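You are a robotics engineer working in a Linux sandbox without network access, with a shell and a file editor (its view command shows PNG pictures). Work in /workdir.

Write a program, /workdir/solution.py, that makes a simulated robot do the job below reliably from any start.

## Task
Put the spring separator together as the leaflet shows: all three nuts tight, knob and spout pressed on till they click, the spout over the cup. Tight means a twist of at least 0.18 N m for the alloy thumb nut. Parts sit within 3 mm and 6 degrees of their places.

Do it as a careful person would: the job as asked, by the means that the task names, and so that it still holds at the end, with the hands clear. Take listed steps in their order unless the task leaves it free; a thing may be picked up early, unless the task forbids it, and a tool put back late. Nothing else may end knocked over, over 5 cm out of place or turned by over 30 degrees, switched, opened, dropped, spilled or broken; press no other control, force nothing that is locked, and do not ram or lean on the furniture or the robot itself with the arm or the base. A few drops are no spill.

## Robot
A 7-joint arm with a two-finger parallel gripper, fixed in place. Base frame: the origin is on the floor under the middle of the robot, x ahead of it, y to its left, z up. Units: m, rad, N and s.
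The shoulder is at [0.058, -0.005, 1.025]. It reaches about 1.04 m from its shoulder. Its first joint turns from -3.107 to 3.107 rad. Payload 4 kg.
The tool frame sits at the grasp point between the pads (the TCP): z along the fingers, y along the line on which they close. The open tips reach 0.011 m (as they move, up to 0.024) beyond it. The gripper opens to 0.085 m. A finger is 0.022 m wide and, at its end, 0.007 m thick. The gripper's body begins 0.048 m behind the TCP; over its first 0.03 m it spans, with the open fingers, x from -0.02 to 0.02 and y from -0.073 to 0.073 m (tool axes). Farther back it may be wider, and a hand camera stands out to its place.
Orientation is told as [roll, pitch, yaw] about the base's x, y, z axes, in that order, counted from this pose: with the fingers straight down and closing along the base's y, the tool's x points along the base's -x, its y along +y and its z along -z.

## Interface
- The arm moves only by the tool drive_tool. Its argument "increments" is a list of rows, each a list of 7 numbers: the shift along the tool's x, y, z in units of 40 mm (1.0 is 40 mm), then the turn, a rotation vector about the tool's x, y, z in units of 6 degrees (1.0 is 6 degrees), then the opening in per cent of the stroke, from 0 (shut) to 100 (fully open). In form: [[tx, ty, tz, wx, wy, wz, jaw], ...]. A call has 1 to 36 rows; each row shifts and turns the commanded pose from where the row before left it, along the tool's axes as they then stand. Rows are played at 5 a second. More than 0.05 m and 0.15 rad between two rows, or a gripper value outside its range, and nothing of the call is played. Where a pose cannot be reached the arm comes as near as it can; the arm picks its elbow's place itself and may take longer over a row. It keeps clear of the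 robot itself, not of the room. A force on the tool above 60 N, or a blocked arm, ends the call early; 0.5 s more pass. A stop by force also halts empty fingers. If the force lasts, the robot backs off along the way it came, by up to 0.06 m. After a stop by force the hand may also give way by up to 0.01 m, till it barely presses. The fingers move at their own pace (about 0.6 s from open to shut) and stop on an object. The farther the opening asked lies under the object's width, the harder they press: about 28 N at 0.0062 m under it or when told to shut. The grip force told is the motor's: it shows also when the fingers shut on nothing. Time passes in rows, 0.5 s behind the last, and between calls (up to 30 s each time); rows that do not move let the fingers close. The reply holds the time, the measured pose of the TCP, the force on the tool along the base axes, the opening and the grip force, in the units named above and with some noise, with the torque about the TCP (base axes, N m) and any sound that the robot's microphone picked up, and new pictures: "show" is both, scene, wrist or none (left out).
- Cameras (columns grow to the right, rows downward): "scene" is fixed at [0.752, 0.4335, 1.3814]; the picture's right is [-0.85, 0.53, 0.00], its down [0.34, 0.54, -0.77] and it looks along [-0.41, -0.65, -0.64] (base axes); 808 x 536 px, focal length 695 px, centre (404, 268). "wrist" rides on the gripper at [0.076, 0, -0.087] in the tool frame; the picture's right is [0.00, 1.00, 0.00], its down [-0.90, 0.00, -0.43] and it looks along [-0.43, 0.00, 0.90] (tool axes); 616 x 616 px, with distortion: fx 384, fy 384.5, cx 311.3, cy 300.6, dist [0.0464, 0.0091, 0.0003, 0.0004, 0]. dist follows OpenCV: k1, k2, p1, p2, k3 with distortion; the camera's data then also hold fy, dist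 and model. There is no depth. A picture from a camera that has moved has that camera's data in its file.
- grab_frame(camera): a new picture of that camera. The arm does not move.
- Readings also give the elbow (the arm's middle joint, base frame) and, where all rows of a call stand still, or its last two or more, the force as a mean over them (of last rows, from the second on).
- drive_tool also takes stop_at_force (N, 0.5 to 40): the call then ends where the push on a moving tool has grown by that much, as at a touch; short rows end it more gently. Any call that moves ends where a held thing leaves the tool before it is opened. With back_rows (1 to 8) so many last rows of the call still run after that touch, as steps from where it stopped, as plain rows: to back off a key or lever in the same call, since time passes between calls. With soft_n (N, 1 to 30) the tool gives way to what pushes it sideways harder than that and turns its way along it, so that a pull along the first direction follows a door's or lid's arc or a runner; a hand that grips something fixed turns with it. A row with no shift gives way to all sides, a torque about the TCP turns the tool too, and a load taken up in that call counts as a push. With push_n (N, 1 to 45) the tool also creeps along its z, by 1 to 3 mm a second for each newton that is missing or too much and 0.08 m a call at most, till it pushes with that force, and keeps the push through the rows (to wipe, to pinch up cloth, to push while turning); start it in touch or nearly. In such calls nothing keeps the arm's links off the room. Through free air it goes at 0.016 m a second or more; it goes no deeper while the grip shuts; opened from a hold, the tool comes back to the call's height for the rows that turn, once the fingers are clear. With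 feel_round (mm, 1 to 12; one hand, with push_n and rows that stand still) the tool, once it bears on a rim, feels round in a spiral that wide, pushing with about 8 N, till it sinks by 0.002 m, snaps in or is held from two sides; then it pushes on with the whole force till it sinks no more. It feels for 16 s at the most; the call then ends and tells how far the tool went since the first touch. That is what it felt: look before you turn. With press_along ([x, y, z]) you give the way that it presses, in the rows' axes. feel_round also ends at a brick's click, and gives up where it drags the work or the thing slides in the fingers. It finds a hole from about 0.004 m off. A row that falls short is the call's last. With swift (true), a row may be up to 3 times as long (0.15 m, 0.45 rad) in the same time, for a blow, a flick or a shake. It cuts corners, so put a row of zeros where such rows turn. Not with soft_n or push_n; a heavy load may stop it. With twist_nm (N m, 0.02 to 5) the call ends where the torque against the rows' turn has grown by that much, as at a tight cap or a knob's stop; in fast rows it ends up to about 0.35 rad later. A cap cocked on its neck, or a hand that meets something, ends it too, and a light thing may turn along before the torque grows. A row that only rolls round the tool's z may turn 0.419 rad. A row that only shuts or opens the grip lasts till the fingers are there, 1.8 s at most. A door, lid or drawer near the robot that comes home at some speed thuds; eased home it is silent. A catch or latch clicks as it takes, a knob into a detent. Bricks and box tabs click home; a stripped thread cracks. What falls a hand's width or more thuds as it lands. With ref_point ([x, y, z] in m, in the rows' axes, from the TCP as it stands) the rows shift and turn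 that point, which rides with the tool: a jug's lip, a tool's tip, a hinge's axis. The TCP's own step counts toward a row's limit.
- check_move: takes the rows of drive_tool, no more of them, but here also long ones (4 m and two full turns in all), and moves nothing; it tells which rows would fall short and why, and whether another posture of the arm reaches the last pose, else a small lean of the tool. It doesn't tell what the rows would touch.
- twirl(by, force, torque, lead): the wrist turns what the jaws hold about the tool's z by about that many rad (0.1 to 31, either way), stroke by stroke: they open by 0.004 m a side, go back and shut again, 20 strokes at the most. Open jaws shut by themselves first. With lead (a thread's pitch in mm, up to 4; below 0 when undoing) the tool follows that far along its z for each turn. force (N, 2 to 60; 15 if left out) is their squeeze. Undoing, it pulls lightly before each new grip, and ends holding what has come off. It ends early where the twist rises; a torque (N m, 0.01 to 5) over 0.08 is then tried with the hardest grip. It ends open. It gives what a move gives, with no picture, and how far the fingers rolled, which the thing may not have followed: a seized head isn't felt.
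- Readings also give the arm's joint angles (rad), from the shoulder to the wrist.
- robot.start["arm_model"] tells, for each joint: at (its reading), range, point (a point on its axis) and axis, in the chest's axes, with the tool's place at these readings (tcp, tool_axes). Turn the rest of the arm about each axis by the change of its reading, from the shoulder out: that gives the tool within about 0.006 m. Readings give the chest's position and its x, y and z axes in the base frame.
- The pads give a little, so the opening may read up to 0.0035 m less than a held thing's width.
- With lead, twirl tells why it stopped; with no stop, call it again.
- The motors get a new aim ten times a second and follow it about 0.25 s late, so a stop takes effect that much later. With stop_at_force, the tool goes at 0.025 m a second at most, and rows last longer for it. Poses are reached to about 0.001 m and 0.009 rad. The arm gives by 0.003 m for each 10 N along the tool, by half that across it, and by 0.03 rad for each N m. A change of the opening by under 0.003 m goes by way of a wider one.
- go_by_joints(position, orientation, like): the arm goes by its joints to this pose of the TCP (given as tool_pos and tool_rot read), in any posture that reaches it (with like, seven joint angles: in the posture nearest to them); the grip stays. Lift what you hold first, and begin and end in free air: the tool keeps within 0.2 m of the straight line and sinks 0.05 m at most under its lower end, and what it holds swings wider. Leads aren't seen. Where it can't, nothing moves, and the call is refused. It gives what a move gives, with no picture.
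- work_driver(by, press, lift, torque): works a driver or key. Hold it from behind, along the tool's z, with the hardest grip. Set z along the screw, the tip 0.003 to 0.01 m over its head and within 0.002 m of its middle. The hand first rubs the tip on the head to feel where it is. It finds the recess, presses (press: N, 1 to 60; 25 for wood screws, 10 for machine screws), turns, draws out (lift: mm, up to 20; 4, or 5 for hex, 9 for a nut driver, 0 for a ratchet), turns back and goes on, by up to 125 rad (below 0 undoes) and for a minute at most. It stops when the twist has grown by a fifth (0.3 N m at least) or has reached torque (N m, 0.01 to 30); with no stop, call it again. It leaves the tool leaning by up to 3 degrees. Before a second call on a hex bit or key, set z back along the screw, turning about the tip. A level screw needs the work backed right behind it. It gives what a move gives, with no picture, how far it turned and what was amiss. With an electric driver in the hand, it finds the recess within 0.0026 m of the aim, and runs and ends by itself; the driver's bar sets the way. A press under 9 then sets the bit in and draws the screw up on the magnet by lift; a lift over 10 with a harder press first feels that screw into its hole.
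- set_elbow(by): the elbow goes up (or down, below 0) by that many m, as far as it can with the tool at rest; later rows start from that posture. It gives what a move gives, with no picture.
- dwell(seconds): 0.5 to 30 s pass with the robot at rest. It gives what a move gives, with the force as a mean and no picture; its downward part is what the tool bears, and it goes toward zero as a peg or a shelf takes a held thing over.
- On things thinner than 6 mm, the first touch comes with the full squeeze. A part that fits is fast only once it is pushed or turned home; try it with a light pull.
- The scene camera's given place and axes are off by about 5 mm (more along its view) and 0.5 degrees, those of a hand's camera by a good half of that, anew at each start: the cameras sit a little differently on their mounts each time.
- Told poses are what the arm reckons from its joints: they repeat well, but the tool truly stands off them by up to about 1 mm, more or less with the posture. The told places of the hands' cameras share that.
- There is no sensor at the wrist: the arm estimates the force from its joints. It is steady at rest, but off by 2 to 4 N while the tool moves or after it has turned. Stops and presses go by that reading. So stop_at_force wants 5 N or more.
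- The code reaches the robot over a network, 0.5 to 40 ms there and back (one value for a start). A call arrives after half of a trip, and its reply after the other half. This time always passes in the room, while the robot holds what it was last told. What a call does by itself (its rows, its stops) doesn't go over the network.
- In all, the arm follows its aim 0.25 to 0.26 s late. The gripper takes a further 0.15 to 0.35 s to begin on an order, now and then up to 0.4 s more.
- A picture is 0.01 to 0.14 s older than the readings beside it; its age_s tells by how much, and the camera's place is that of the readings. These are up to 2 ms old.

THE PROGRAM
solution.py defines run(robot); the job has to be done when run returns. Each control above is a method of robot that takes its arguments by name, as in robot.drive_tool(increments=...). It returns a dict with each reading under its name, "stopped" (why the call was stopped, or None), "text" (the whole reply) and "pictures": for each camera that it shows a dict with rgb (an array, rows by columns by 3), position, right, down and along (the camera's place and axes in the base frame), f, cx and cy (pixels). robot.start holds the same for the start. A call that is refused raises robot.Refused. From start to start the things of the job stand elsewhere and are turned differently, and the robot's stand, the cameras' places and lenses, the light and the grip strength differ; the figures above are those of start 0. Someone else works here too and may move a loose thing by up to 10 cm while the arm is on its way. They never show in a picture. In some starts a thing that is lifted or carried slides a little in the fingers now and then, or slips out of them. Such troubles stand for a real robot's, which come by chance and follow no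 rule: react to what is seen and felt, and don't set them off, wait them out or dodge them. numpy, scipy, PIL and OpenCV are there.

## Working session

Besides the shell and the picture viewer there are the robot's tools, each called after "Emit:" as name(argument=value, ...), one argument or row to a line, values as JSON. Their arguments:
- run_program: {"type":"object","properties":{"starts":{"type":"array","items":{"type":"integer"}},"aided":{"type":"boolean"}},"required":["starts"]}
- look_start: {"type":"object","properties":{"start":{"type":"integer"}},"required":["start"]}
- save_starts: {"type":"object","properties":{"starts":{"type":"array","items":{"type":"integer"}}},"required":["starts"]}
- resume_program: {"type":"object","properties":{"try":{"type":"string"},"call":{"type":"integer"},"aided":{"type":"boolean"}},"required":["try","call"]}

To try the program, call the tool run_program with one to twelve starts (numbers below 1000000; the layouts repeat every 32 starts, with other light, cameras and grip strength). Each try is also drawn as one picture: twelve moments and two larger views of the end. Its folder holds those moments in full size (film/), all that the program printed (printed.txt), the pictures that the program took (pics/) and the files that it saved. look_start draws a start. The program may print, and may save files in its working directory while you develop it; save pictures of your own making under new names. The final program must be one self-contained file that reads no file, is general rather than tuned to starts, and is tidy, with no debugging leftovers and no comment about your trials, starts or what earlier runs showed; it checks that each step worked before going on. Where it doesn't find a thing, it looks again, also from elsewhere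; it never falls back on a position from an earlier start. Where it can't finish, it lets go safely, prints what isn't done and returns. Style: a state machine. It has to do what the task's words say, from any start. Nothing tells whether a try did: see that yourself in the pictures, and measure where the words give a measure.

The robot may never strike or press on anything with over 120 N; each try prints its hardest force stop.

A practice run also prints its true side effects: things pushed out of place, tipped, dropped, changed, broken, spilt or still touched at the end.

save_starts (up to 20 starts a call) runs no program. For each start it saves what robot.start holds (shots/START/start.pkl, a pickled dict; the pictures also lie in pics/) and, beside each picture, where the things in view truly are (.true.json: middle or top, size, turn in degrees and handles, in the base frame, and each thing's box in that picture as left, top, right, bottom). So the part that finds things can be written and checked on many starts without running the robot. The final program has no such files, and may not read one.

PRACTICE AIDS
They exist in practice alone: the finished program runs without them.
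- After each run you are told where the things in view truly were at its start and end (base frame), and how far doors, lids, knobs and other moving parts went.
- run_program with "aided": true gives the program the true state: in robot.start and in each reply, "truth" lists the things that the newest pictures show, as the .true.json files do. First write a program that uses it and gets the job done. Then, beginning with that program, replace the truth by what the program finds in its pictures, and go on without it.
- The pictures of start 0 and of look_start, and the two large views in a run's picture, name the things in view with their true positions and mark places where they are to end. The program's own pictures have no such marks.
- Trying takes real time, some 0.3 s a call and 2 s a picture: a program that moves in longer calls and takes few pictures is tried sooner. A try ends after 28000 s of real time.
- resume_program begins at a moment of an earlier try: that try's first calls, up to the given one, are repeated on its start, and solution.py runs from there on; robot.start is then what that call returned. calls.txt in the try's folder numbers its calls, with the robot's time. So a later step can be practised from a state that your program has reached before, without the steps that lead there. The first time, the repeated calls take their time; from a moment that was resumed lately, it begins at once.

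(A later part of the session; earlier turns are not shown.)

```bash
cd /workdir && ls && cat mk.sh && wc -l src/*.py && cat src/50_job.py
```

```text
ALL
dev
mk.sh
pics
runs
shots
solution.py
src
src_bak014
start0
#!/bin/bash
# mk.sh fast|dev|final
cd /workdir; cat src/*.py > solution.py
if [ $1 != final ]; then echo "NO_TWIRL = $([ $1 = fast ] && echo True || echo False)" >> solution.py; cat dev/log.py >> solution.py; [ -n "$2" ] && cat $2 >> solution.py; fi
python -c "import solution"
  225 src/10_geometry.py
  241 src/20_shapes.py
  292 src/30_vision.py
  150 src/40_arm.py
  745 src/50_job.py
 1653 total


# ---------------------------------------------------------------------------- the job

class State(Enum):
    FIND_BASE = auto()
    SURVEY = auto()
    LOCATE = auto()
    EXAMINE = auto()
    GRASP = auto()
    SET_DOWN = auto()
    CARRY = auto()
    INSERT = auto()
    RUN_DOWN = auto()
    TIGHTEN = auto()
    PRESS = auto()
    RELEASE = auto()
    INSPECT = auto()
    REGRIP = auto()
    RECOVER = auto()
    WITHDRAW = auto()
    DONE = auto()


@dataclass(eq=False)
class Step:
    """One part of the leaflet. Its lengths are in mm.

    seat: the part's place on the base.
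    clear, snug, rest: the heights over the seat at which the part is free of the assembly,
    at which its close fit begins, and under which it must lie before it is fastened.
    pinch, width, headings: where the finger tips take it, how wide it is there, and from where.
    then: the state that fastens it. fetched: False where an earlier step has put it in place.
    """
    label: str
    thing: Thing
    seat: tuple
    clear: float
    snug: float
    rest: float
    pinch: tuple
    width: float
    then: State = State.RELEASE
    headings: tuple = (0.0,)
    fetched: bool = True

    @property
    def opening(self):
        return (self.width + 11) * MM

    @property
    def most_lean(self):
        return {NUT: 0, FUNNEL: 0.7, SPOUT: 1.6}.get(self.thing, 0.4)

    @property
    def settled(self):
        return (self.seat[2] + self.rest) * MM

    def seat_on(self, base):
        return base @ frame(np.array(self.seat) * MM)

    def grasps(self, slide=0.0):
        """The ways to take the part as it stands, the handiest first: (cost, lean, tool pose in its frame)."""
        ways = []
        for heading, lean in product(self.headings, np.arange(-26, 27) * 0.06):
            cost = 0.025 * abs(lean) + 0.008 * abs(np.sin(heading))
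            if abs(lean) < 0.85:
                tips = hand_pose(np.array(self.pinch) * MM + 0.011 * abs(np.sin(lean)) * UP, heading)
                ways.append((cost, abs(lean), self.behind(tips @ frame((slide, 0, 0), (0, lean, 0)))))
            if self.thing is SPOUT and lean:
                x, depth, swivels = (-0.03, 0.016, [0]) if abs(lean) < 0.75 else (-0.037, 0.004, SWIVELS)
                for swivel in swivels:
                    tips = on_spout(x, depth, heading, lean, swivel)
                    ways.append((cost + 0.004 * abs(swivel), abs(lean), self.behind(tips)))
        return sorted(ways, key=lambda way: way[0])

    def fetching_grasps(self):
        """The ways to take the part just to put it down again, also from below: (cost, tool pose)."""
        ways = [(cost / 2 + abs(slide), grasp) for slide in (0, 0.003, -0.003, 0.006, -0.006)
                for cost, _, grasp in self.grasps(slide)]
        waists, leans = WAISTS.get(self.thing, ()), np.arange(72) * np.pi / 36
        for (rank, waist), lean, slide in product(enumerate(waists), leans, np.arange(-3, 4) * 0.003):
            tips = hand_pose(waist * MM * UP, 0) @ frame(turn=(0, lean, 0)) @ flat(slide, 0, 0.005)
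            ways.append((0.012 + 0.0025 * rank + abs(slide) / 2, self.behind(tips)))
        if self.thing is SPOUT:
            for x, heading, roll, swivel in product((-0.037, -0.027, -0.047), self.headings, leans, SWIVELS):
                ways.append((0.012 + 0.004 * abs(swivel) + abs(x + 0.037) / 3,
                             self.behind(on_spout(x, 0.004, heading, roll, swivel))))
        return sorted(ways, key=lambda way: way[0])

    def behind(self, tips):
        """The tool pose that has the finger tips, shut on the part, at this pose."""
        return tips @ flat(z=-tip_depth(self.width * MM))

    def rest_for(self, grasp):
        """The best way to put the part down from this grasp, upright if it can be: (merit, pose).
        Where the hand reaches lower than the part, the pose is that much over the level 0."""
        options = []
        spin = flat(yaw=0 if self.thing.period else np.arctan2(grasp[0, 1], grasp[1, 1]))
        for rest in FALLEN[self.thing].rests @ spin:
            tool = rest @ grasp
            fall, lean = max(hang(tool, self.width * MM) - tool[2, 3] + 0.0015, 0), np.pi - tilt_of(tool)
            if fall < 0.007 and lean < 1:
                options.append((-0.03 * tilt_of(rest) - 2 * fall - 0.1 * max(lean - 0.7, 0) ** 2,
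                                raised(rest, fall)))
        return best_of(options)


BOTH_WAYS = (0.0, np.pi)
STEPS = [
    Step("collar on the spindle", COLLAR, (0, 0, 62), 41, 30, 4, (0, 0, 1.8), 24),
    Step("rotor on the spindle", ROTOR, (0, 0, 72), 31, 20, 4, (0, 0, 11.3), 23),
    Step("nut on the spindle", NUT, (0, 0, 92), 11, 11, 9, (0, 0, 3), 26, State.TIGHTEN),
    Step("drum in its ring", DRUM, (0, 0, 62), 45, 7, 3.5, (0, 39.8, 45), 4, headings=BOTH_WAYS),
    Step("cover on the posts", COVER, (0, 0, 127), 19, 19, 3, (16, 0, 8.5), 32,
         headings=tuple(np.arange(24) * np.pi / 12)),
    # One post nut tightened alone would tip the cover, so the first waits for the second.
    Step("nut on the left post", NUT, (0, 60, 133), 13, 13, 10, (0, 0, 3), 26, State.RUN_DOWN),
    Step("nut on the right post", NUT, (0, -60, 133), 13, 13, 10, (0, 0, 3), 26, State.TIGHTEN),
    Step("left post nut tight", NUT, (0, 60, 133), 13, 13, 10, (0, 0, 3), 26, State.TIGHTEN,
         fetched=False),
    Step("cup in its ring", CUP, (-95, 0, 12), 8, 8, 3.5, (0, 0, 48), 52),
    Step("knob on its peg", KNOB, (-100, -53, 12), 12, 12, 5, (0, 0, 5), 22, State.PRESS),
    Step("spout in the cover", SPOUT, (-23, 0, 115), 12, 12, 5, (-6, 0, 33), 18, State.PRESS, BOTH_WAYS),
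    Step("funnel in the cover", FUNNEL, (16, 0, 129), 16, 16, 4, (0, 0, 44), 56)]

SWIVELS = (0, 0.35, -0.35, 0.7, -0.7)
WAISTS = {COLLAR: (5,), NUT: (9, 4), KNOB: (8, 3), CUP: (46, 41), FUNNEL: (53, 50, 47)}
SAFE_LEVEL = TABLE + 0.2
NUT_TORQUE, NUT_PITCH = 0.26, 1.0
FREE_THREAD = 34.0
TORQUE_REACHED = "rose to the torque"
TURN_STEP = np.pi / 12
SURE = 0.7
PATIENCE = 12


def on_spout(x, depth, heading, roll, swivel):
    """The pose of the finger tips on the spout's back, rolled round it and swivelled along it."""
    return (hand_pose((x, 0, 0.051), heading) @ frame(turn=(roll, 0, 0)) @ frame(turn=(0, swivel, 0))
            @ flat(0.006 * swivel, 0, depth))


def best_of(options):
    """Of pairs (merit, choice), the one with the highest merit; (None, None) if none has any."""
    return max((option for option in options if option[0] is not None),
               key=lambda option: option[0], default=(None, None))


def symmetries(thing):
    return np.arange(0, 2 * np.pi - 1e-6, thing.period or TURN_STEP)


def top_near(points, spot, radius):
    """The level of the highest of the points that lie within this radius of a spot, or the table's."""
    return points[norm(points[:, :2] - spot[:2], axis=1) < radius, 2].max(initial=TABLE)


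def at_least(pose, level):
    return raised(pose, max(0.0, level - pose[2, 3]))


class Job:
    """Each state is a method of the same name that gives the next state."""

    def __init__(self, robot):
        self.robot, self.arm = robot, Arm(robot)
        self.todo, self.mounted = list(STEPS), []
        self.base = self.leaflet = self.holder = None
        self.overview, self.loose = [], []
        self.astray, self.spots = set(), []
        self.part = self.grasp_pose = self.held = self.seat = self.seat_pose = None
        self.direct, self.fastened = True, False
        self.setbacks = 0

    def run(self):
        state = State.FIND_BASE
        while state is not State.DONE:
            try:
                state = getattr(self, state.name.lower())()
            except (Trouble, self.robot.Refused) as trouble:
                print(f"{state.name.lower()}: {trouble}")
                self.setbacks += 1
                state = State.DONE if state is State.WITHDRAW else State.RECOVER
        print("Not done: " + ", ".join(step.label for step in self.todo) if self.todo
              else "The separator is put together.")

    @property
    def step(self):
        return self.todo[0]

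    def first_state(self):
        """The state with which the step at hand begins."""
        if not self.todo:
            return State.WITHDRAW
        return State.LOCATE if self.step.fetched else State.REGRIP

    def again(self, state):
        """Counts a setback, and goes back to this state unless there have been too many."""
        self.setbacks += 1
        return state if self.setbacks <= PATIENCE else State.WITHDRAW

    # ------------------------------------------------------------------------ what is where

    def assembly(self):
        """The base and what is mounted on it, as convex blocks in the room."""
        things = [(BASE, self.base)] + [(step.thing, step.seat_on(self.base)) for step in self.mounted]
        return [apply(pose, block) for thing, pose in things for block in thing.body]

    def obstacles(self):
        points = self.assembly() + [ROBOT_COLUMN]
        points += [thing.points(pose) for thing, pose in self.loose if pose is not self.part]
        if self.leaflet is not None:
            points.append(LEAFLET.points(self.leaflet))
        if self.holder is not None:
            points.append(apply(self.holder, HOLDER_BODY))
        return np.vstack(points)

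    def is_from_holder(self):
        return self.step.thing in (SPOUT, FUNNEL) and self.step.thing not in self.astray

    def wanted(self, kind):
        return sum(step.thing is kind and step.fetched for step in self.todo)

    def places_of(self, kind):
        return [pose for thing, pose in self.loose if thing is kind]

    def is_in_area(self, points):
        """Whether these points lie near enough to the base, and not behind the leaflet."""
        near = norm(points[..., :2] - self.base[:2, 3], axis=-1) < 0.65
        if self.leaflet is None:
            return near
        x, y, _ = np.moveaxis(apply(inv(self.leaflet), points), -1, 0)
        return near & ((x < 0) | (np.abs(y) > 0.21 + x / 2))

    def is_plausible(self, thing, pose):
        if not self.is_in_area(pose[:3, 3]):
            return False
        if thing is SPOUT:
            return any(gap(pose @ flat(0.075), funnel) < 0.02 for funnel in self.places_of(FUNNEL))
        return not (thing is KNOB and any(gap(pose, spout @ flat(x)) < 0.028
                                          for spout in self.places_of(SPOUT) for x in (0, -0.036, -0.072)))

    def take_stock(self, views, span):
        """Notes the loose parts that these views show, and gives them as (thing, pose)."""
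        views = [view.without(self.assembly(), frame()) for view in views]
        seen = []
        for kind in dict.fromkeys(step.thing for step in reversed(self.todo) if step.fetched):
            sightings = [sighting for view in views
                         for sighting in find(view, kind, view.on_level(view.lens[:2, 2], TABLE), span)]
            fresh = [pose for pose, quality in sorted(sightings, key=lambda sighting: -sighting[1])
                     if quality > SURE and self.is_plausible(kind, pose)]
            poses = []
            for pose in fresh + self.places_of(kind):
                if len(poses) < self.wanted(kind) and all(gap(pose, other) > 0.02 for other in poses):
                    poses.append(pose)
            self.loose = [entry for entry in self.loose if entry[0] is not kind]
            self.loose += [(kind, pose) for pose in poses]
            seen += [(kind, pose) for pose in poses if any(pose is new for new in fresh)]
            if kind is SPOUT and fresh:
                self.holder = fresh[0]
        return seen

    def likely_spots(self, count):
        """Where to look for a missing part: first where its colour shows, then round the base."""
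        thing, step = self.step.thing, 0.004
        grid = level_grid(self.base[:3, 3], 0.65, step, TABLE + 0.012)
        known = self.assembly() + [other.points(pose) for other, pose in self.loose]
        own, table = seen_from_above([view.without(known, frame()) for view in self.overview], thing, grid)
        score = (cv2.blur(own, (4, 4)) * cv2.blur(table, (25, 25)) * self.is_in_area(grid)
                 - 0.4 * norm(grid - self.step.seat_on(self.base)[:3, 3], axis=2))
        score[np.abs(norm(grid[..., :2] - SHOULDER[:2], axis=2) - 0.56) > 0.36] = -1
        spots = []
        for _ in range(count):
            spots.append(grid[np.unravel_index(score.argmax(), score.shape)])
            score[norm(grid - spots[-1], axis=2) < 0.07] = -1
        return spots

    def supports(self, spot):
        """The points round a spot on which a dropped part may lie."""
        seat, obstacles = self.step.seat_on(self.base)[:3, 3], self.obstacles()
        points = [(*cell[:2], top_near(obstacles, cell, 0.006))
                  for cell in level_grid(spot, 0.075, 0.015, TABLE).reshape(-1, 3)]
        points = np.vstack([points, seat + np.outer((0, 0.01, 0.02, 0.03), UP)])
        return points[norm(points[:, :2] - spot[:2], axis=1) < 0.075]

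    def look_for_base(self, views, near, span):
        return best_of((quality, pose) for view in views for pose, quality in find(view, BASE, near, span)
                       if quality > 0.5)[1]

    # ------------------------------------------------------------------------ planning

    def best_turn(self, place, grasp, obstacles, least=0.002):
        """Of the alike ways for the part to stand at a place, the best for a grasp, with its merit."""
        poses = [place @ flat(yaw=yaw) for yaw in symmetries(self.step.thing)]
        return best_of((merit(pose @ grasp, self.step.opening, obstacles, least), pose) for pose in poses)

    def mounting_grasp(self):
        """The best tool pose to take the part so that the hand has room at its seat too, or None."""
        step, obstacles = self.step, self.obstacles()
        best, choice = -np.inf, None
        for cost, lean, grasp in step.grasps():
            if lean <= step.most_lean and 2 * AMPLE - cost > best:
                here, part = self.best_turn(self.part, grasp, obstacles)
                there = None if here is None else self.best_turn(step.seat_on(self.base), grasp, obstacles)[0]
                if there is not None and here + there - cost > best:
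                    best, choice = here + there - cost, part @ grasp
        return choice

    def fetching_grasp(self):
        """The best tool pose to take the part from an awkward spot or to turn it upright, or None."""
        step, obstacles = self.step, self.obstacles()
< truncated lines 335-459 >
...p.seat_on(self.base) for step in self.mounted if step.thing is thing]
        for pose, quality in find_fallen(views, fallen, self.supports(spot)):
            if all(norm(fallen.middle(pose) - fallen.middle(other)) > 0.014 for other in others):
                return levelled(views, fallen, pose, quality), quality
        return None, 0.0

    def follow_part(self, view):
        """Sees whether a part that hangs between the pads has slid, and if so, where it sits now."""
        thing, tool = self.step.thing, self.arm.pose
        if abs(tool[2, 1]) > 0.8:
            return
        pinch = tool @ flat(z=tip_depth(self.arm.width) - 0.005)
        _, unmoved = fit([view], thing, tool @ self.held, IN_FINGERS / 10, pinch, (2, 2), any_tone=True)
        slides = [pinch @ frame((0, 0, z), (0, tilt, 0)) @ inv(pinch)
                  for z in (0, 0.003, 0.006, 0.009) for tilt in (-0.2, -0.1, 0, 0.1, 0.2)]
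        fits = [fit([view], thing, slide @ tool @ self.held, IN_FINGERS, pinch, (5, 3, 2), any_tone=True)
                for slide in slides if unmoved < 0.8]
        quality, pose = best_of((quality, pose) for pose, quality in fits if quality > max(unmoved + 0.2, SURE))
        if pose is not None:
            self.held = inv(tool) @ pose

    def height_over(self, place):
        return ((self.arm.pose @ self.held)[2, 3] - place[2, 3]) / MM

    def put(self, place, snug, rest):
        """Lowers the held part onto a place; where it lands on a rim, it feels for the way in."""
        arm = self.arm
        if not arm.lower((self.height_over(place) - snug - 2) * MM, stride=0.004):
            arm.settle(raised(place @ inv(self.held), (snug + 2) * MM), self.held[:3, 3])
            self.check_hold()
            arm.lower((snug + 4) * MM)
        for spiral in (2, 3, 4, None):
            self.check_hold()
            if self.height_over(place) < rest or arm.clicked:
                return
            view = arm.look()
            self.follow_part(view)
            if self.height_over(place) < rest or self.is_seen_at(view, place):
                return
            if spiral:
                arm.push(8, feel_round=spiral)
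                arm.lower(max(self.height_over(place) + 1, 1) * MM)
        raise Trouble(f"the {self.step.thing.name} does not go into its place")

    def turn_nut(self, angle):
        """Turns the nut by this angle or till it stops, and gives the reason of a stop.
        Between spells the finger tips are centred anew, clear of what lies under the nut."""
        arm, spell = self.arm, 6.3
        middle = raised(self.seat, 0.007 + tip_depth(self.step.width * MM))[:3, 3]
        for _ in range(8):
            stop, rolled = arm.twirl(min(angle, spell), NUT_TORQUE, NUT_PITCH)
            off_end = -np.clip(arm.joints[6], -0.8, 0.8)
            arm.follow([hand_pose(middle, yaw_of(arm.pose) + turn) for turn in np.linspace(0, off_end, 8)])
            angle, spell = angle - rolled, 12.5
            if stop or angle < 1:
                break
        return stop

    def let_go(self):
        arm = self.arm
        arm.grip(max(arm.jaw, self.step.opening))
        self.held = None
        self.rise(way_out(arm.aim))

    # ------------------------------------------------------------------------ the states

    def find_base(self):
        """Finds the base from outside, else by looking round, and then from above."""
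        arm = self.arm
        arm.jaw = STROKE
        around = [np.array([0.58 * np.cos(a), 0.58 * np.sin(a), TABLE]) for a in (0, 0.7, -0.7, 1.4, -1.4)]
        spots = blue_spots(arm.look_from_outside())[:2] + around
        for spot in spots:
            spot = np.array([spot[0], spot[1], TABLE])
            arm.jump(watching(spot, bearing(spot)))
            arm.grip(STROKE)
            view = arm.look()
            self.base = self.look_for_base([view], spot, 0.35)
            if self.base is not None:
                beside = view.project(apply(self.base, BASE.around[:, :3]))
                colours = sample(view.colours, beside)[sample(view.clear, beside) > 0.99]
                arm.table_tint = (view.table + np.median(colours, axis=0))[:2]
                return State.SURVEY
        raise Trouble("the base is not to be seen")

    def survey(self):
        """Looks over the table round the base, measures the base closely, and notes all parts."""
        arm, views, tools = self.arm, [], []
        arm.jaw = STROKE
        sway = 0.04 * np.array([np.sin(2 * self.setbacks), np.sin(3 * self.setbacks), 0])
        poses = [watching(apply(self.base, (x, y, 0) + sway), yaw_of(self.base), lean=lean)
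                 for x, y, lean in ((-0.13, 0.16, 0.3), (0.13, 0.16, 0.45),
                                    (0.13, -0.22, 0.45), (-0.13, -0.24, 0.3))]
        over = apply(self.base, (-0.02, 0, 0.23 if self.mounted else 0.185))
        poses += [hand_pose(over, bearing(over) + twist) @ flat(-0.02, side)
                  for twist, side in ((-2.3, 0.05), (-0.8, -0.05), (0.8, 0.05), (2.3, -0.05))]
        for pose in poses:
            self.travel(pose) if len(views) in (0, 4) else arm.move(pose)
            views.append(arm.look())
            tools.append(arm.pose)
        hiding = self.assembly()[len(BASE.body):]
        plain = [view.without(hiding, frame()) for view in views]
        rough = self.look_for_base(plain[:4], self.base[:3, 3], 0.12) if self.overview else None
        base, mount, quality = calibrate(plain, tools, self.base if rough is None else rough, arm.mount)
        if quality < 0.5:
            self.base = self.base if self.overview else None
            raise Trouble("the base is not where it was")
        if not self.mounted or norm(BASE.points(base) - BASE.points(self.base), axis=1).mean() > 0.0007:
            if self.seat is not None:
                self.seat, self.seat_pose = (base @ inv(self.base) @ pose for pose in (self.seat, self.seat_pose))
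            self.base, arm.mount = base, mount
        for view, tool in zip(views, tools):
            view.camera = tool @ arm.mount
        self.overview = views[:4]
        leaflets = patches(self.overview, LEAFLET, apply(self.base, (0.22, 0, 0)), 0.2,
                           yaw_of(self.base) + np.arange(-0.6, 0.6, 0.02), 1)
        self.leaflet = leaflets[0] if leaflets else None
        self.loose = []
        self.take_stock(self.overview, 0.4)
        missing = len(self.places_of(self.step.thing)) < self.wanted(self.step.thing)
        if missing and self.seat is not None and self.is_on_seat():
            return State.INSPECT
        return self.first_state()

    def locate(self):
        """Brings the hand over the next part, till a close view shows it where the plan has it."""
        thing, arm = self.step.thing, self.arm
        places = sorted(self.places_of(thing), key=lambda pose: gap(pose, self.base))
        if not places and self.setbacks < 2 and thing not in self.astray:
            raise Trouble(f"the {thing.name} is not to be seen")
        if not places or thing in self.astray or self.setbacks > 3:
            self.spots = self.likely_spots(12) if len(places) < self.wanted(thing) else []
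            self.spots += [FALLEN[thing].middle(pose) for pose in places]
            return State.EXAMINE
        self.plan_grasp(places)
        for _ in range(4):
            hover = raised(self.grasp_pose, 0.08)
            arm.jaw = max(self.step.opening, 0.06)
            self.travel(hover)
            places = [pose for kind, pose in self.take_stock([arm.look()], 0.16) if kind is thing]
            if not places:
                self.loose = []
                raise Trouble(f"the {thing.name} is not where it was")
            self.plan_grasp([min(places, key=lambda pose: gap(pose, self.part))])
            change = inv(hover) @ raised(self.grasp_pose, 0.08)
            if norm(change[:3, 3]) < 0.015 and norm(turn_of(change)) < 0.4:
                return State.GRASP
        raise Trouble(f"the {thing.name} does not stay in one place")

    def examine(self):
        """Looks closely at the next spot where the part may have come to lie."""
        thing, middle = self.step.thing, FALLEN[self.step.thing].middle
        if not self.spots:
            self.loose, self.setbacks = [], self.setbacks + 3
            raise Trouble(f"the {thing.name} is not to be found")
        spot = self.spots.pop(0)
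        self.loose = [(kind, pose) for kind, pose in self.loose
                      if kind is not thing or norm(middle(pose) - spot) > MM]
        part, quality = self.look_round(spot)
        if quality > 0.5 and norm((middle(part) - spot)[:2]) > 0.03:
            part, quality = self.look_round(middle(part))
        if quality < 0.58:
            return State.EXAMINE
        if gap(part, self.step.seat_on(self.base)) < 0.002 and part[2, 3] < TABLE + self.step.settled:
            return State.REGRIP
        self.astray.add(thing)
        self.loose.append((thing, part))
        self.plan_grasp([part])
        self.arm.jaw = self.step.opening
        self.travel(raised(self.grasp_pose, 0.07, way_out(self.grasp_pose)))
        return State.GRASP

    def grasp(self):
        """Lowers the open fingers round the part, looks that it is still there, and takes it."""
        step, arm = self.step, self.arm
        self.seat, self.fastened, arm.clicked = None, False, False
        arm.jaw, up = step.opening, way_out(self.grasp_pose)
        for height in (0.07, 0.04):
            arm.move(raised(self.grasp_pose, height, up), stride=0.015)
        arm.settle(raised(self.grasp_pose, 0.04, up), tolerance=0.001)
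        if not arm.descend(self.grasp_pose, 0.005, up):
            raise Trouble(f"the fingers met something over the {step.thing.name}")
        arm.settle(self.grasp_pose, tolerance=0.0006)
        if step.thing not in self.astray and not self.is_out_of_sight(self.part):
            pose, quality = fit([arm.look()], step.thing, self.part, reaches=(8, 4, 2))
            if quality < 0.5 or gap(pose, self.part) > 0.003:
                raise Trouble(f"the {step.thing.name} is not between the fingers")
        arm.grip(0)
        self.check_hold()
        self.loose = [entry for entry in self.loose if entry[1] is not self.part]
        sideways = arm.pose[:3, 1] @ (arm.pose[:3, 3] - self.grasp_pose[:3, 3])
        self.held = flat(y=sideways) @ inv(arm.pose) @ self.part
        self.rise()
        self.check_hold()
        return State.CARRY if self.direct else State.SET_DOWN

    def set_down(self):
        """Puts the held part where it can be taken anew: in its holder, or on the open table."""
        thing, arm = self.step.thing, self.arm
        if self.is_from_holder():
            place = self.part
            self.travel(raised(place @ inv(self.held), 0.03))
            self.put(place, 12, 8)
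        else:
            place = self.free_place()
            self.travel(raised(place @ inv(self.held), 0.025))
            arm.descend(place @ inv(self.held), 0.002)
        self.let_go()
        self.loose.append((thing, place))
        return self.again(State.LOCATE if self.seat is None else State.SURVEY)

    def carry(self):
        """Brings the part over its seat, and looks how it sits in the fingers."""
        step = self.step
        _, self.seat = self.best_turn(step.seat_on(self.base), inv(self.held), self.obstacles(), -0.002)
        if self.seat is None:
            raise Trouble(f"the hand has no room to mount the {step.thing.name}")
        self.seat_pose = self.seat @ inv(self.held)
        self.travel(raised(self.seat_pose, (step.clear + 14) * MM))
        self.check_hold()
        self.follow_part(self.arm.look())
        self.arm.move(raised(self.seat @ inv(self.held), (step.clear + 8) * MM), stride=0.005)
        return State.INSERT

    def insert(self):
        self.put(self.seat, self.step.snug, self.step.rest)
        self.held = None
        return self.step.then

    def run_down(self):
        """Turns the nut down till it is just short of bearing."""
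        stop = self.turn_nut(FREE_THREAD)
        self.fastened = not stop or TORQUE_REACHED in stop
        return State.RELEASE

    def tighten(self):
        """Turns the nut till the wrist feels the torque."""
        self.fastened = TORQUE_REACHED in (self.turn_nut(2 * FREE_THREAD) or "")
        return State.RELEASE

    def press(self):
        """Presses the part on, harder each time, till it clicks."""
        for force in (8, 14, 20):
            if not self.arm.clicked:
                self.arm.push(force)
        return State.RELEASE

    def release(self):
        self.let_go()
        return State.INSPECT

    def inspect(self):
        """Looks whether the part is on its seat; if it is also fastened, its step is done."""
        step = self.step
        if not self.is_on_seat():
            raise Trouble(f"the {step.thing.name} is not on its seat")
        if not {State.RELEASE: True, State.PRESS: self.arm.clicked}.get(step.then, self.fastened):
            return self.again(State.REGRIP)
        print(f"done: {step.label}")
        self.mounted.append(self.todo.pop(0))
        self.seat, self.fastened, self.setbacks = None, False, 0
        return self.first_state()

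    def regrip(self):
        """Takes hold of a part that is on its seat but not yet fastened."""
        step, arm = self.step, self.arm
        self.seat = self.part = step.seat_on(self.base)
        self.seat_pose = self.mounting_grasp()
        if self.seat_pose is None:
            self.seat = None
            raise Trouble(f"the hand cannot get at the {step.thing.name}")
        arm.jaw = step.opening
        self.travel(raised(self.seat_pose, 0.04))
        arm.lower(0.036, stride=0.005)
        arm.settle(raised(self.seat_pose, 0.004), tolerance=0.0005)
        arm.grip(0)
        self.check_hold()
        return step.then

    def recover(self):
        """Frees the hand and starts the step anew, or gives up after too many setbacks."""
        holding = self.held is not None and self.holds_part()
        if self.setbacks > PATIENCE + holding:
            return State.WITHDRAW
        if self.base is None:
            return State.FIND_BASE
        if self.arm.is_wound_up():
            self.unwind()
        if holding:
            self.rise()
            return State.SET_DOWN
        if self.held is not None:
            self.astray.add(self.step.thing)
        self.let_go()
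        known = len(self.places_of(self.step.thing))
        return State.LOCATE if 0 < known == self.wanted(self.step.thing) else State.SURVEY

    def withdraw(self):
        """Lays down what the hand may still hold, and lifts it clear of everything."""
        arm = self.arm
        if self.held is not None:
            arm.lower(arm.pose[2, 3] - TABLE - 0.025, stride=0.004)
            self.let_go()
        arm.move(at_least(arm.aim, SAFE_LEVEL + 0.12))
        return State.DONE


def run(robot):
    Job(robot).run()
```

```bash
cd /workdir && cat src/40_arm.py
```

```text
# ---------------------------------------------------------------------------- the arm

class Trouble(Exception):
    """A step did not go as it should."""


class Arm:
    """Moves the tool by poses. `pose` is the measured one, `aim` the commanded one.

    clicked: a part was heard to snap home, and was not heard to pop out since.
    """

    def __init__(self, robot):
        self.robot = robot
        self.mount, self.table_tint = CAMERA_MOUNT, None
        self.clicked = False
        self.read(robot.start)
        self.aim, self.jaw = self.pose, min(self.width, STROKE)

    def read(self, reply):
        turn = Rotation.from_euler("xyz", reply["tool_rot"]).as_rotvec()
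        self.pose = frame(reply["tool_pos"], turn) @ hand_pose((0, 0, 0), np.pi)
        self.width, self.joints, self.load = reply["gripper_width"], reply["joint angles"], reply["force"][2]
        for sound in re.findall("snap|click|pop", str(reply.get("heard"))):
            self.clicked = sound != "pop"
        return reply["stopped"]

    def look(self):
        picture = self.robot.grab_frame(camera="wrist")["pictures"]["wrist"]
        view = View(picture, self.pose @ self.mount, self.table_tint)
        return view.without(finger_blocks(self.width) + HAND_BLOCKS[:1], self.pose)

    def look_from_outside(self):
        picture = self.robot.grab_frame(camera="scene")["pictures"]["scene"]
        camera = frame(picture["position"])
        camera[:3, :3] = np.column_stack([picture[axis] for axis in ("right", "down", "along")])
        return View(picture, camera)

    def follow(self, poses, **options):
        """Drives through the poses, one row each. Gives the reason of a stop, or None."""
        for first in range(0, len(poses), 36):
            chunk = poses[first:first + 36]
            steps = [inv(a) @ b for a, b in zip([self.aim] + chunk, chunk)]
            rows = [np.r_[step[:3, 3] / 0.04, np.degrees(turn_of(step)) / 6,
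                          100 * min(self.jaw / STROKE, 1)].tolist() for step in steps]
            stop = self.read(self.robot.drive_tool(increments=rows, **options))
            self.aim = self.pose if stop else chunk[-1]
            if stop:
                return stop
        return None

    @staticmethod
    def path(start, goal, stride):
        """Poses on the line to the goal. The wrist turns the way that its joint allows, and
        the hand leans where the arm would not reach otherwise."""
        (lean0, twist0), (lean1, twist1) = lean_and_twist(start), lean_and_twist(goal)
        shift = goal[:3, 3] - start[:3, 3]
        sweep = abs(wrap(bearing(goal[:3, 3]) - bearing(start[:3, 3])))
        turn = abs(twist1 - twist0) + norm(lean1 - lean0) + sweep
        count = int(np.ceil(max(norm(shift) / stride, turn / 0.13, 1) - 1e-6))
        poses = [start]
        for part in np.arange(1, count + 1) / count:
            place = start[:3, 3] + part * shift
            upright = hand_pose(place, bearing(place) + twist0 + part * (twist1 - twist0))
            pose = leaned_into_reach(turned(upright, lean0 + part * (lean1 - lean0)), 0.004)
            poses += steps_between(poses[-1], pose, 0.145)
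        return poses[1:]

    def move(self, goal, stride=0.035):
        """Goes through free air to the goal."""
        for slack in (1, 1, 2, 5):
            poses = self.path(self.aim, goal, stride)
            stop = self.follow(poses + poses[-1:])
            if stop and "left the tool" in stop:
                raise Trouble("the part slipped out of the fingers")
            if not stop and not self.is_at(poses[-1]):
                self.follow([self.aim] * 3)
            if self.is_at(poses[-1], slack):
                return
            self.aim = self.pose
            if stop and "force" in stop:
                raise Trouble("the hand met something on its way")
        raise Trouble("the arm did not reach its goal")

    def is_at(self, pose, slack=1):
        miss = inv(pose) @ self.pose
        return norm(miss[:3, 3]) < 0.003 * slack and norm(turn_of(miss)) < 0.02 * slack

    def is_wound_up(self):
        """Whether the shoulder has turned far from the line to the hand."""
        return abs(self.joints[0] - bearing(self.pose[:3, 3])) > 1.5

    def settle(self, goal, point=(0, 0, 0), tolerance=0.0003):
        """Trims the aim by the measured pose till a point of the tool is where the goal has it."""
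        for slack in np.arange(1, 3, 0.2):
            miss, twist = apply(self.pose, point) - apply(goal, point), turn_of(self.pose @ inv(goal))
            worst = max(norm(miss[:2]) / tolerance, abs(miss[2]) / 0.0007, norm(twist) / 0.006)
            if worst < slack or self.load > 7:
                return
            self.aim = frame(0.7 * miss) @ turned(goal, 0.7 * twist, apply(goal, point))
            self.follow([goal])

    def lower(self, depth, stride=0.002, up=UP):
        """Goes straight down by this much, or till it touches. Tells whether it touched."""
        start, count = self.aim, max(int(np.ceil(depth / stride)), 1)
        stop = self.follow([raised(start, -depth * row / count, up) for row in range(1, count + 1)],
                           stop_at_force=6)
        if stop and "measured" not in stop:
            self.aim = raised(start, (self.pose - start)[:3, 3] @ up, up)
        return bool(stop)

    def descend(self, goal, stride, up=UP):
        """Goes down to a goal, and once more after a touch on the way. Tells whether it is there."""
        for _ in range(2):
            touched = self.lower((self.aim - goal)[:3, 3] @ up, stride, up)
            if not touched or self.pose[2, 3] < goal[2, 3] + 0.002:
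                return True
        return False

    def push(self, force, **options):
        """Presses straight down with this force, then eases off."""
        down = (self.aim[:3, :3].T @ -UP).tolist()
        self.follow([self.aim] * 6, push_n=force, press_along=down, **options)
        self.aim = self.pose
        for _ in range(4):
            if self.load > 3:
                self.aim = raised(self.pose, -self.load * GIVE)
                self.follow([self.pose] * 2)

    def grip(self, opening):
        self.jaw = opening
        self.follow([self.aim] * 2)

    def twirl(self, angle, torque, pitch):
        """Gives the reason of a stop or None, and how far the fingers rolled. They end open."""
        reply = self.robot.twirl(by=angle, force=15, torque=torque, lead=pitch)
        stop = self.read(reply)
        self.aim, self.jaw = self.pose, self.width
        return stop, abs(reply.get("fingers rolled", angle))

    def jump(self, goal):
        """Goes by the joints to the goal, with the elbow straight up over the arm's line."""
        place, (_, twist) = goal[:3, 3], lean_and_twist(goal)
        turn = Rotation.from_matrix((goal @ inv(hand_pose((0, 0, 0), np.pi)))[:3, :3])
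        like = [float(bearing(place)), 0.5, 0.0, 1.3, 0.0, 1.3, float(twist)]
        self.read(self.robot.go_by_joints(position=place.tolist(), like=like,
                                          orientation=turn.as_euler("xyz").tolist()))
        self.aim = goal if self.is_at(goal) else self.pose
```

```bash
cd /workdir && sed -n 300,435p src/50_job.py
```

```text
        step, obstacles = self.step, self.obstacles()
        best, choice = -np.inf, None
        for cost, lean, grasp in step.grasps():
            if lean <= step.most_lean and 2 * AMPLE - cost > best:
                here, part = self.best_turn(self.part, grasp, obstacles)
                there = None if here is None else self.best_turn(step.seat_on(self.base), grasp, obstacles)[0]
                if there is not None and here + there - cost > best:
                    best, choice = here + there - cost, part @ grasp
        return choice

    def fetching_grasp(self):
        """The best tool pose to take the part from an awkward spot or to turn it upright, or None."""
        step, obstacles = self.step, self.obstacles()
        best, choice = -np.inf, None
        for cost, grasp in step.fetching_grasps():
            there, _ = step.rest_for(grasp)
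            if there is not None and not self.is_from_holder() and AMPLE + there - cost > best:
                here, part = self.best_turn(self.part, grasp, obstacles, -0.002)
                if here is not None and here + there - cost > best:
                    best, choice = here + there - cost, part @ grasp
        return choice

    def plan_grasp(self, places):
        """Picks one of these alike parts and a grasp, if it can be one that serves to mount it."""
        for self.direct, plan in ((True, self.mounting_grasp), (False, self.fetching_grasp)):
            for self.part in places:
                self.grasp_pose = plan()
                if self.grasp_pose is not None:
                    return
        raise Trouble(f"the hand cannot get at the {self.step.thing.name}")

    def free_place(self):
        """A pose on the open table nearby at which the held part can be put down."""
        step, obstacles, grasp = self.step, self.obstacles(), inv(self.held)
        _, rest = step.rest_for(grasp)
        if rest is None:
            raise Trouble(f"the {step.thing.name} cannot be put down from this grasp")
        radius = norm(FALLEN[step.thing].points(rest)[:, :2], axis=1).max()
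        spots = apply(self.base, corners(np.arange(-0.3, 0.15, 0.02), np.arange(-0.44, 0.4, 0.02), [0]))
        room = np.array([norm(obstacles[:, :2] - spot[:2], axis=1).min() for spot in spots]) - radius
        worth = 8 * np.minimum(room, 0.06) - norm(spots[:, :2] - self.arm.pose[:2, 3], axis=1)
        yaws = yaw_of(self.base) + TURN_STEP * (np.arange(-8, 9) if step.thing is COVER else np.arange(24))

        def handiness(place, spot):
            """A part that is laid on its side has to be taken again, leaning over from its top."""
            tools, top = [place @ grasp], place[:3, 2]
            if abs(top[2]) < 0.5:
                over = hand_pose(spot + 0.04 * UP, np.arctan2(-top[1], -top[0]))
                tools.append(turned(over, 0.85 * unit(np.cross(UP, top)), spot + 0.02 * UP))
            merits = [merit(tool, step.opening, obstacles) for tool in tools]
            return None if None in merits else sum(merits)

        for index in np.argsort(-worth):
            spot = spots[index]
            if (room[index] > 0.02 and 0.33 < norm(spot[:2] - SHOULDER[:2]) < 0.68
                    and any(is_bare(view, spot, radius + 0.025) for view in self.overview)):
                places = [flat(*spot, yaw) @ rest for yaw in yaws]
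                _, place = best_of((handiness(place, spot), place) for place in places)
                if place is not None:
                    return place
        raise Trouble(f"there is no room to put the {step.thing.name} down")

    # ------------------------------------------------------------------------ moves

    def travel_level(self, goal):
        depths = [0.025, hang(self.arm.aim, self.arm.jaw), hang(goal, self.arm.jaw)]
        if self.held is not None:
            depths.append(self.step.thing.points(self.held)[:, 2].max())
        return SAFE_LEVEL + max(depths)

    def rise(self, up=UP):
        arm = self.arm
        poses = arm.path(arm.aim, raised(arm.aim, 0.03, up), 0.008)
        arm.follow(poses + poses[-1:])

    def unwind(self):
        """Brings the arm back into its plain posture, high over the table."""
        arm = self.arm
        high = leaned_into_reach(at_least(arm.pose, TABLE + 0.4))
        arm.aim = arm.pose
        arm.follow(arm.path(arm.pose, high, 0.02))
        plain = hand_pose(SHOULDER + 0.5 * unit((high[:3, 3] - SHOULDER) * (1, 1, 0)) + 0.1 * UP, bearing(high[:3, 3]))
        for pose in (high, plain):
            with suppress(self.robot.Refused):
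                return arm.jump(pose)

    def travel(self, goal):
        """Goes to the goal over all that stands on the table."""
        arm, level = self.arm, self.travel_level(goal)
        if arm.aim[2, 3] < level - 0.005:
            arm.move(at_least(arm.aim, level))
        arm.move(at_least(goal, level))
        if arm.is_wound_up():
            self.unwind()
        if not arm.is_at(goal):
            arm.move(goal)

    def holds_part(self):
        return self.arm.jaw == 0 and abs(self.arm.width / MM - self.step.width) < min(4, self.step.width / 2)

    def check_hold(self):
        if not self.holds_part():
            raise Trouble(f"the {self.step.thing.name} is not in the fingers")

    def is_out_of_sight(self, part):
        """Whether something stands between the wrist camera and the part."""
        eye, middle = (self.arm.pose @ self.arm.mount)[:3, 3], self.step.thing.points(part).mean(axis=0)
        obstacles = self.obstacles()
        return any(top_near(obstacles, point, 0.012) > point[2] for point in np.linspace(middle, eye, 14))

    def is_seen_at(self, view, place):
        pose, quality = fit([view], self.step.thing, place, STANDING / 10, reaches=(4, 2), any_tone=True)
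        aside = np.cross((pose - place)[:3, 3], unit(place[:3, 3] - view.eye))
        return quality > 0.55 and norm(aside) < 0.0023

    def is_on_seat(self):
        """Looks whether the part is on its seat, from a second side if need be."""
        arm, out = self.arm, way_out(self.seat_pose)
        arm.jaw = max(self.step.opening, 0.06 if out is UP else 0)
        first, spot = raised(self.seat_pose, 0.07, out), self.seat_pose[:3, 3]
        _, twist = lean_and_twist(first)
        for goal in (first, hand_pose(spot + 0.12 * UP, bearing(spot) + twist - np.copysign(0.8, twist))):
            self.travel(goal) if goal is not first or gap(goal, arm.pose) > 0.045 else arm.move(goal)
            if self.is_seen_at(arm.look(), self.seat):
                return True
        return False

    def look_round(self, spot):
        """Looks at a spot from three sides for the part, which may lie in any way.
        Gives the pose that fits best, and the share of its outline that agrees."""
        arm, thing, fallen, views = self.arm, self.step.thing, FALLEN[self.step.thing], []
        over = (*spot[:2], max(TABLE + 0.1 + 0.8 * thing.radius, top_near(self.obstacles(), spot, 0.1) + 0.06))
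        arm.jaw = STROKE
        for twist in (-1.9, 0, 1.9):
            pose = hand_pose(over, bearing(over) + twist)
            arm.move(pose) if views else self.travel(pose)
```

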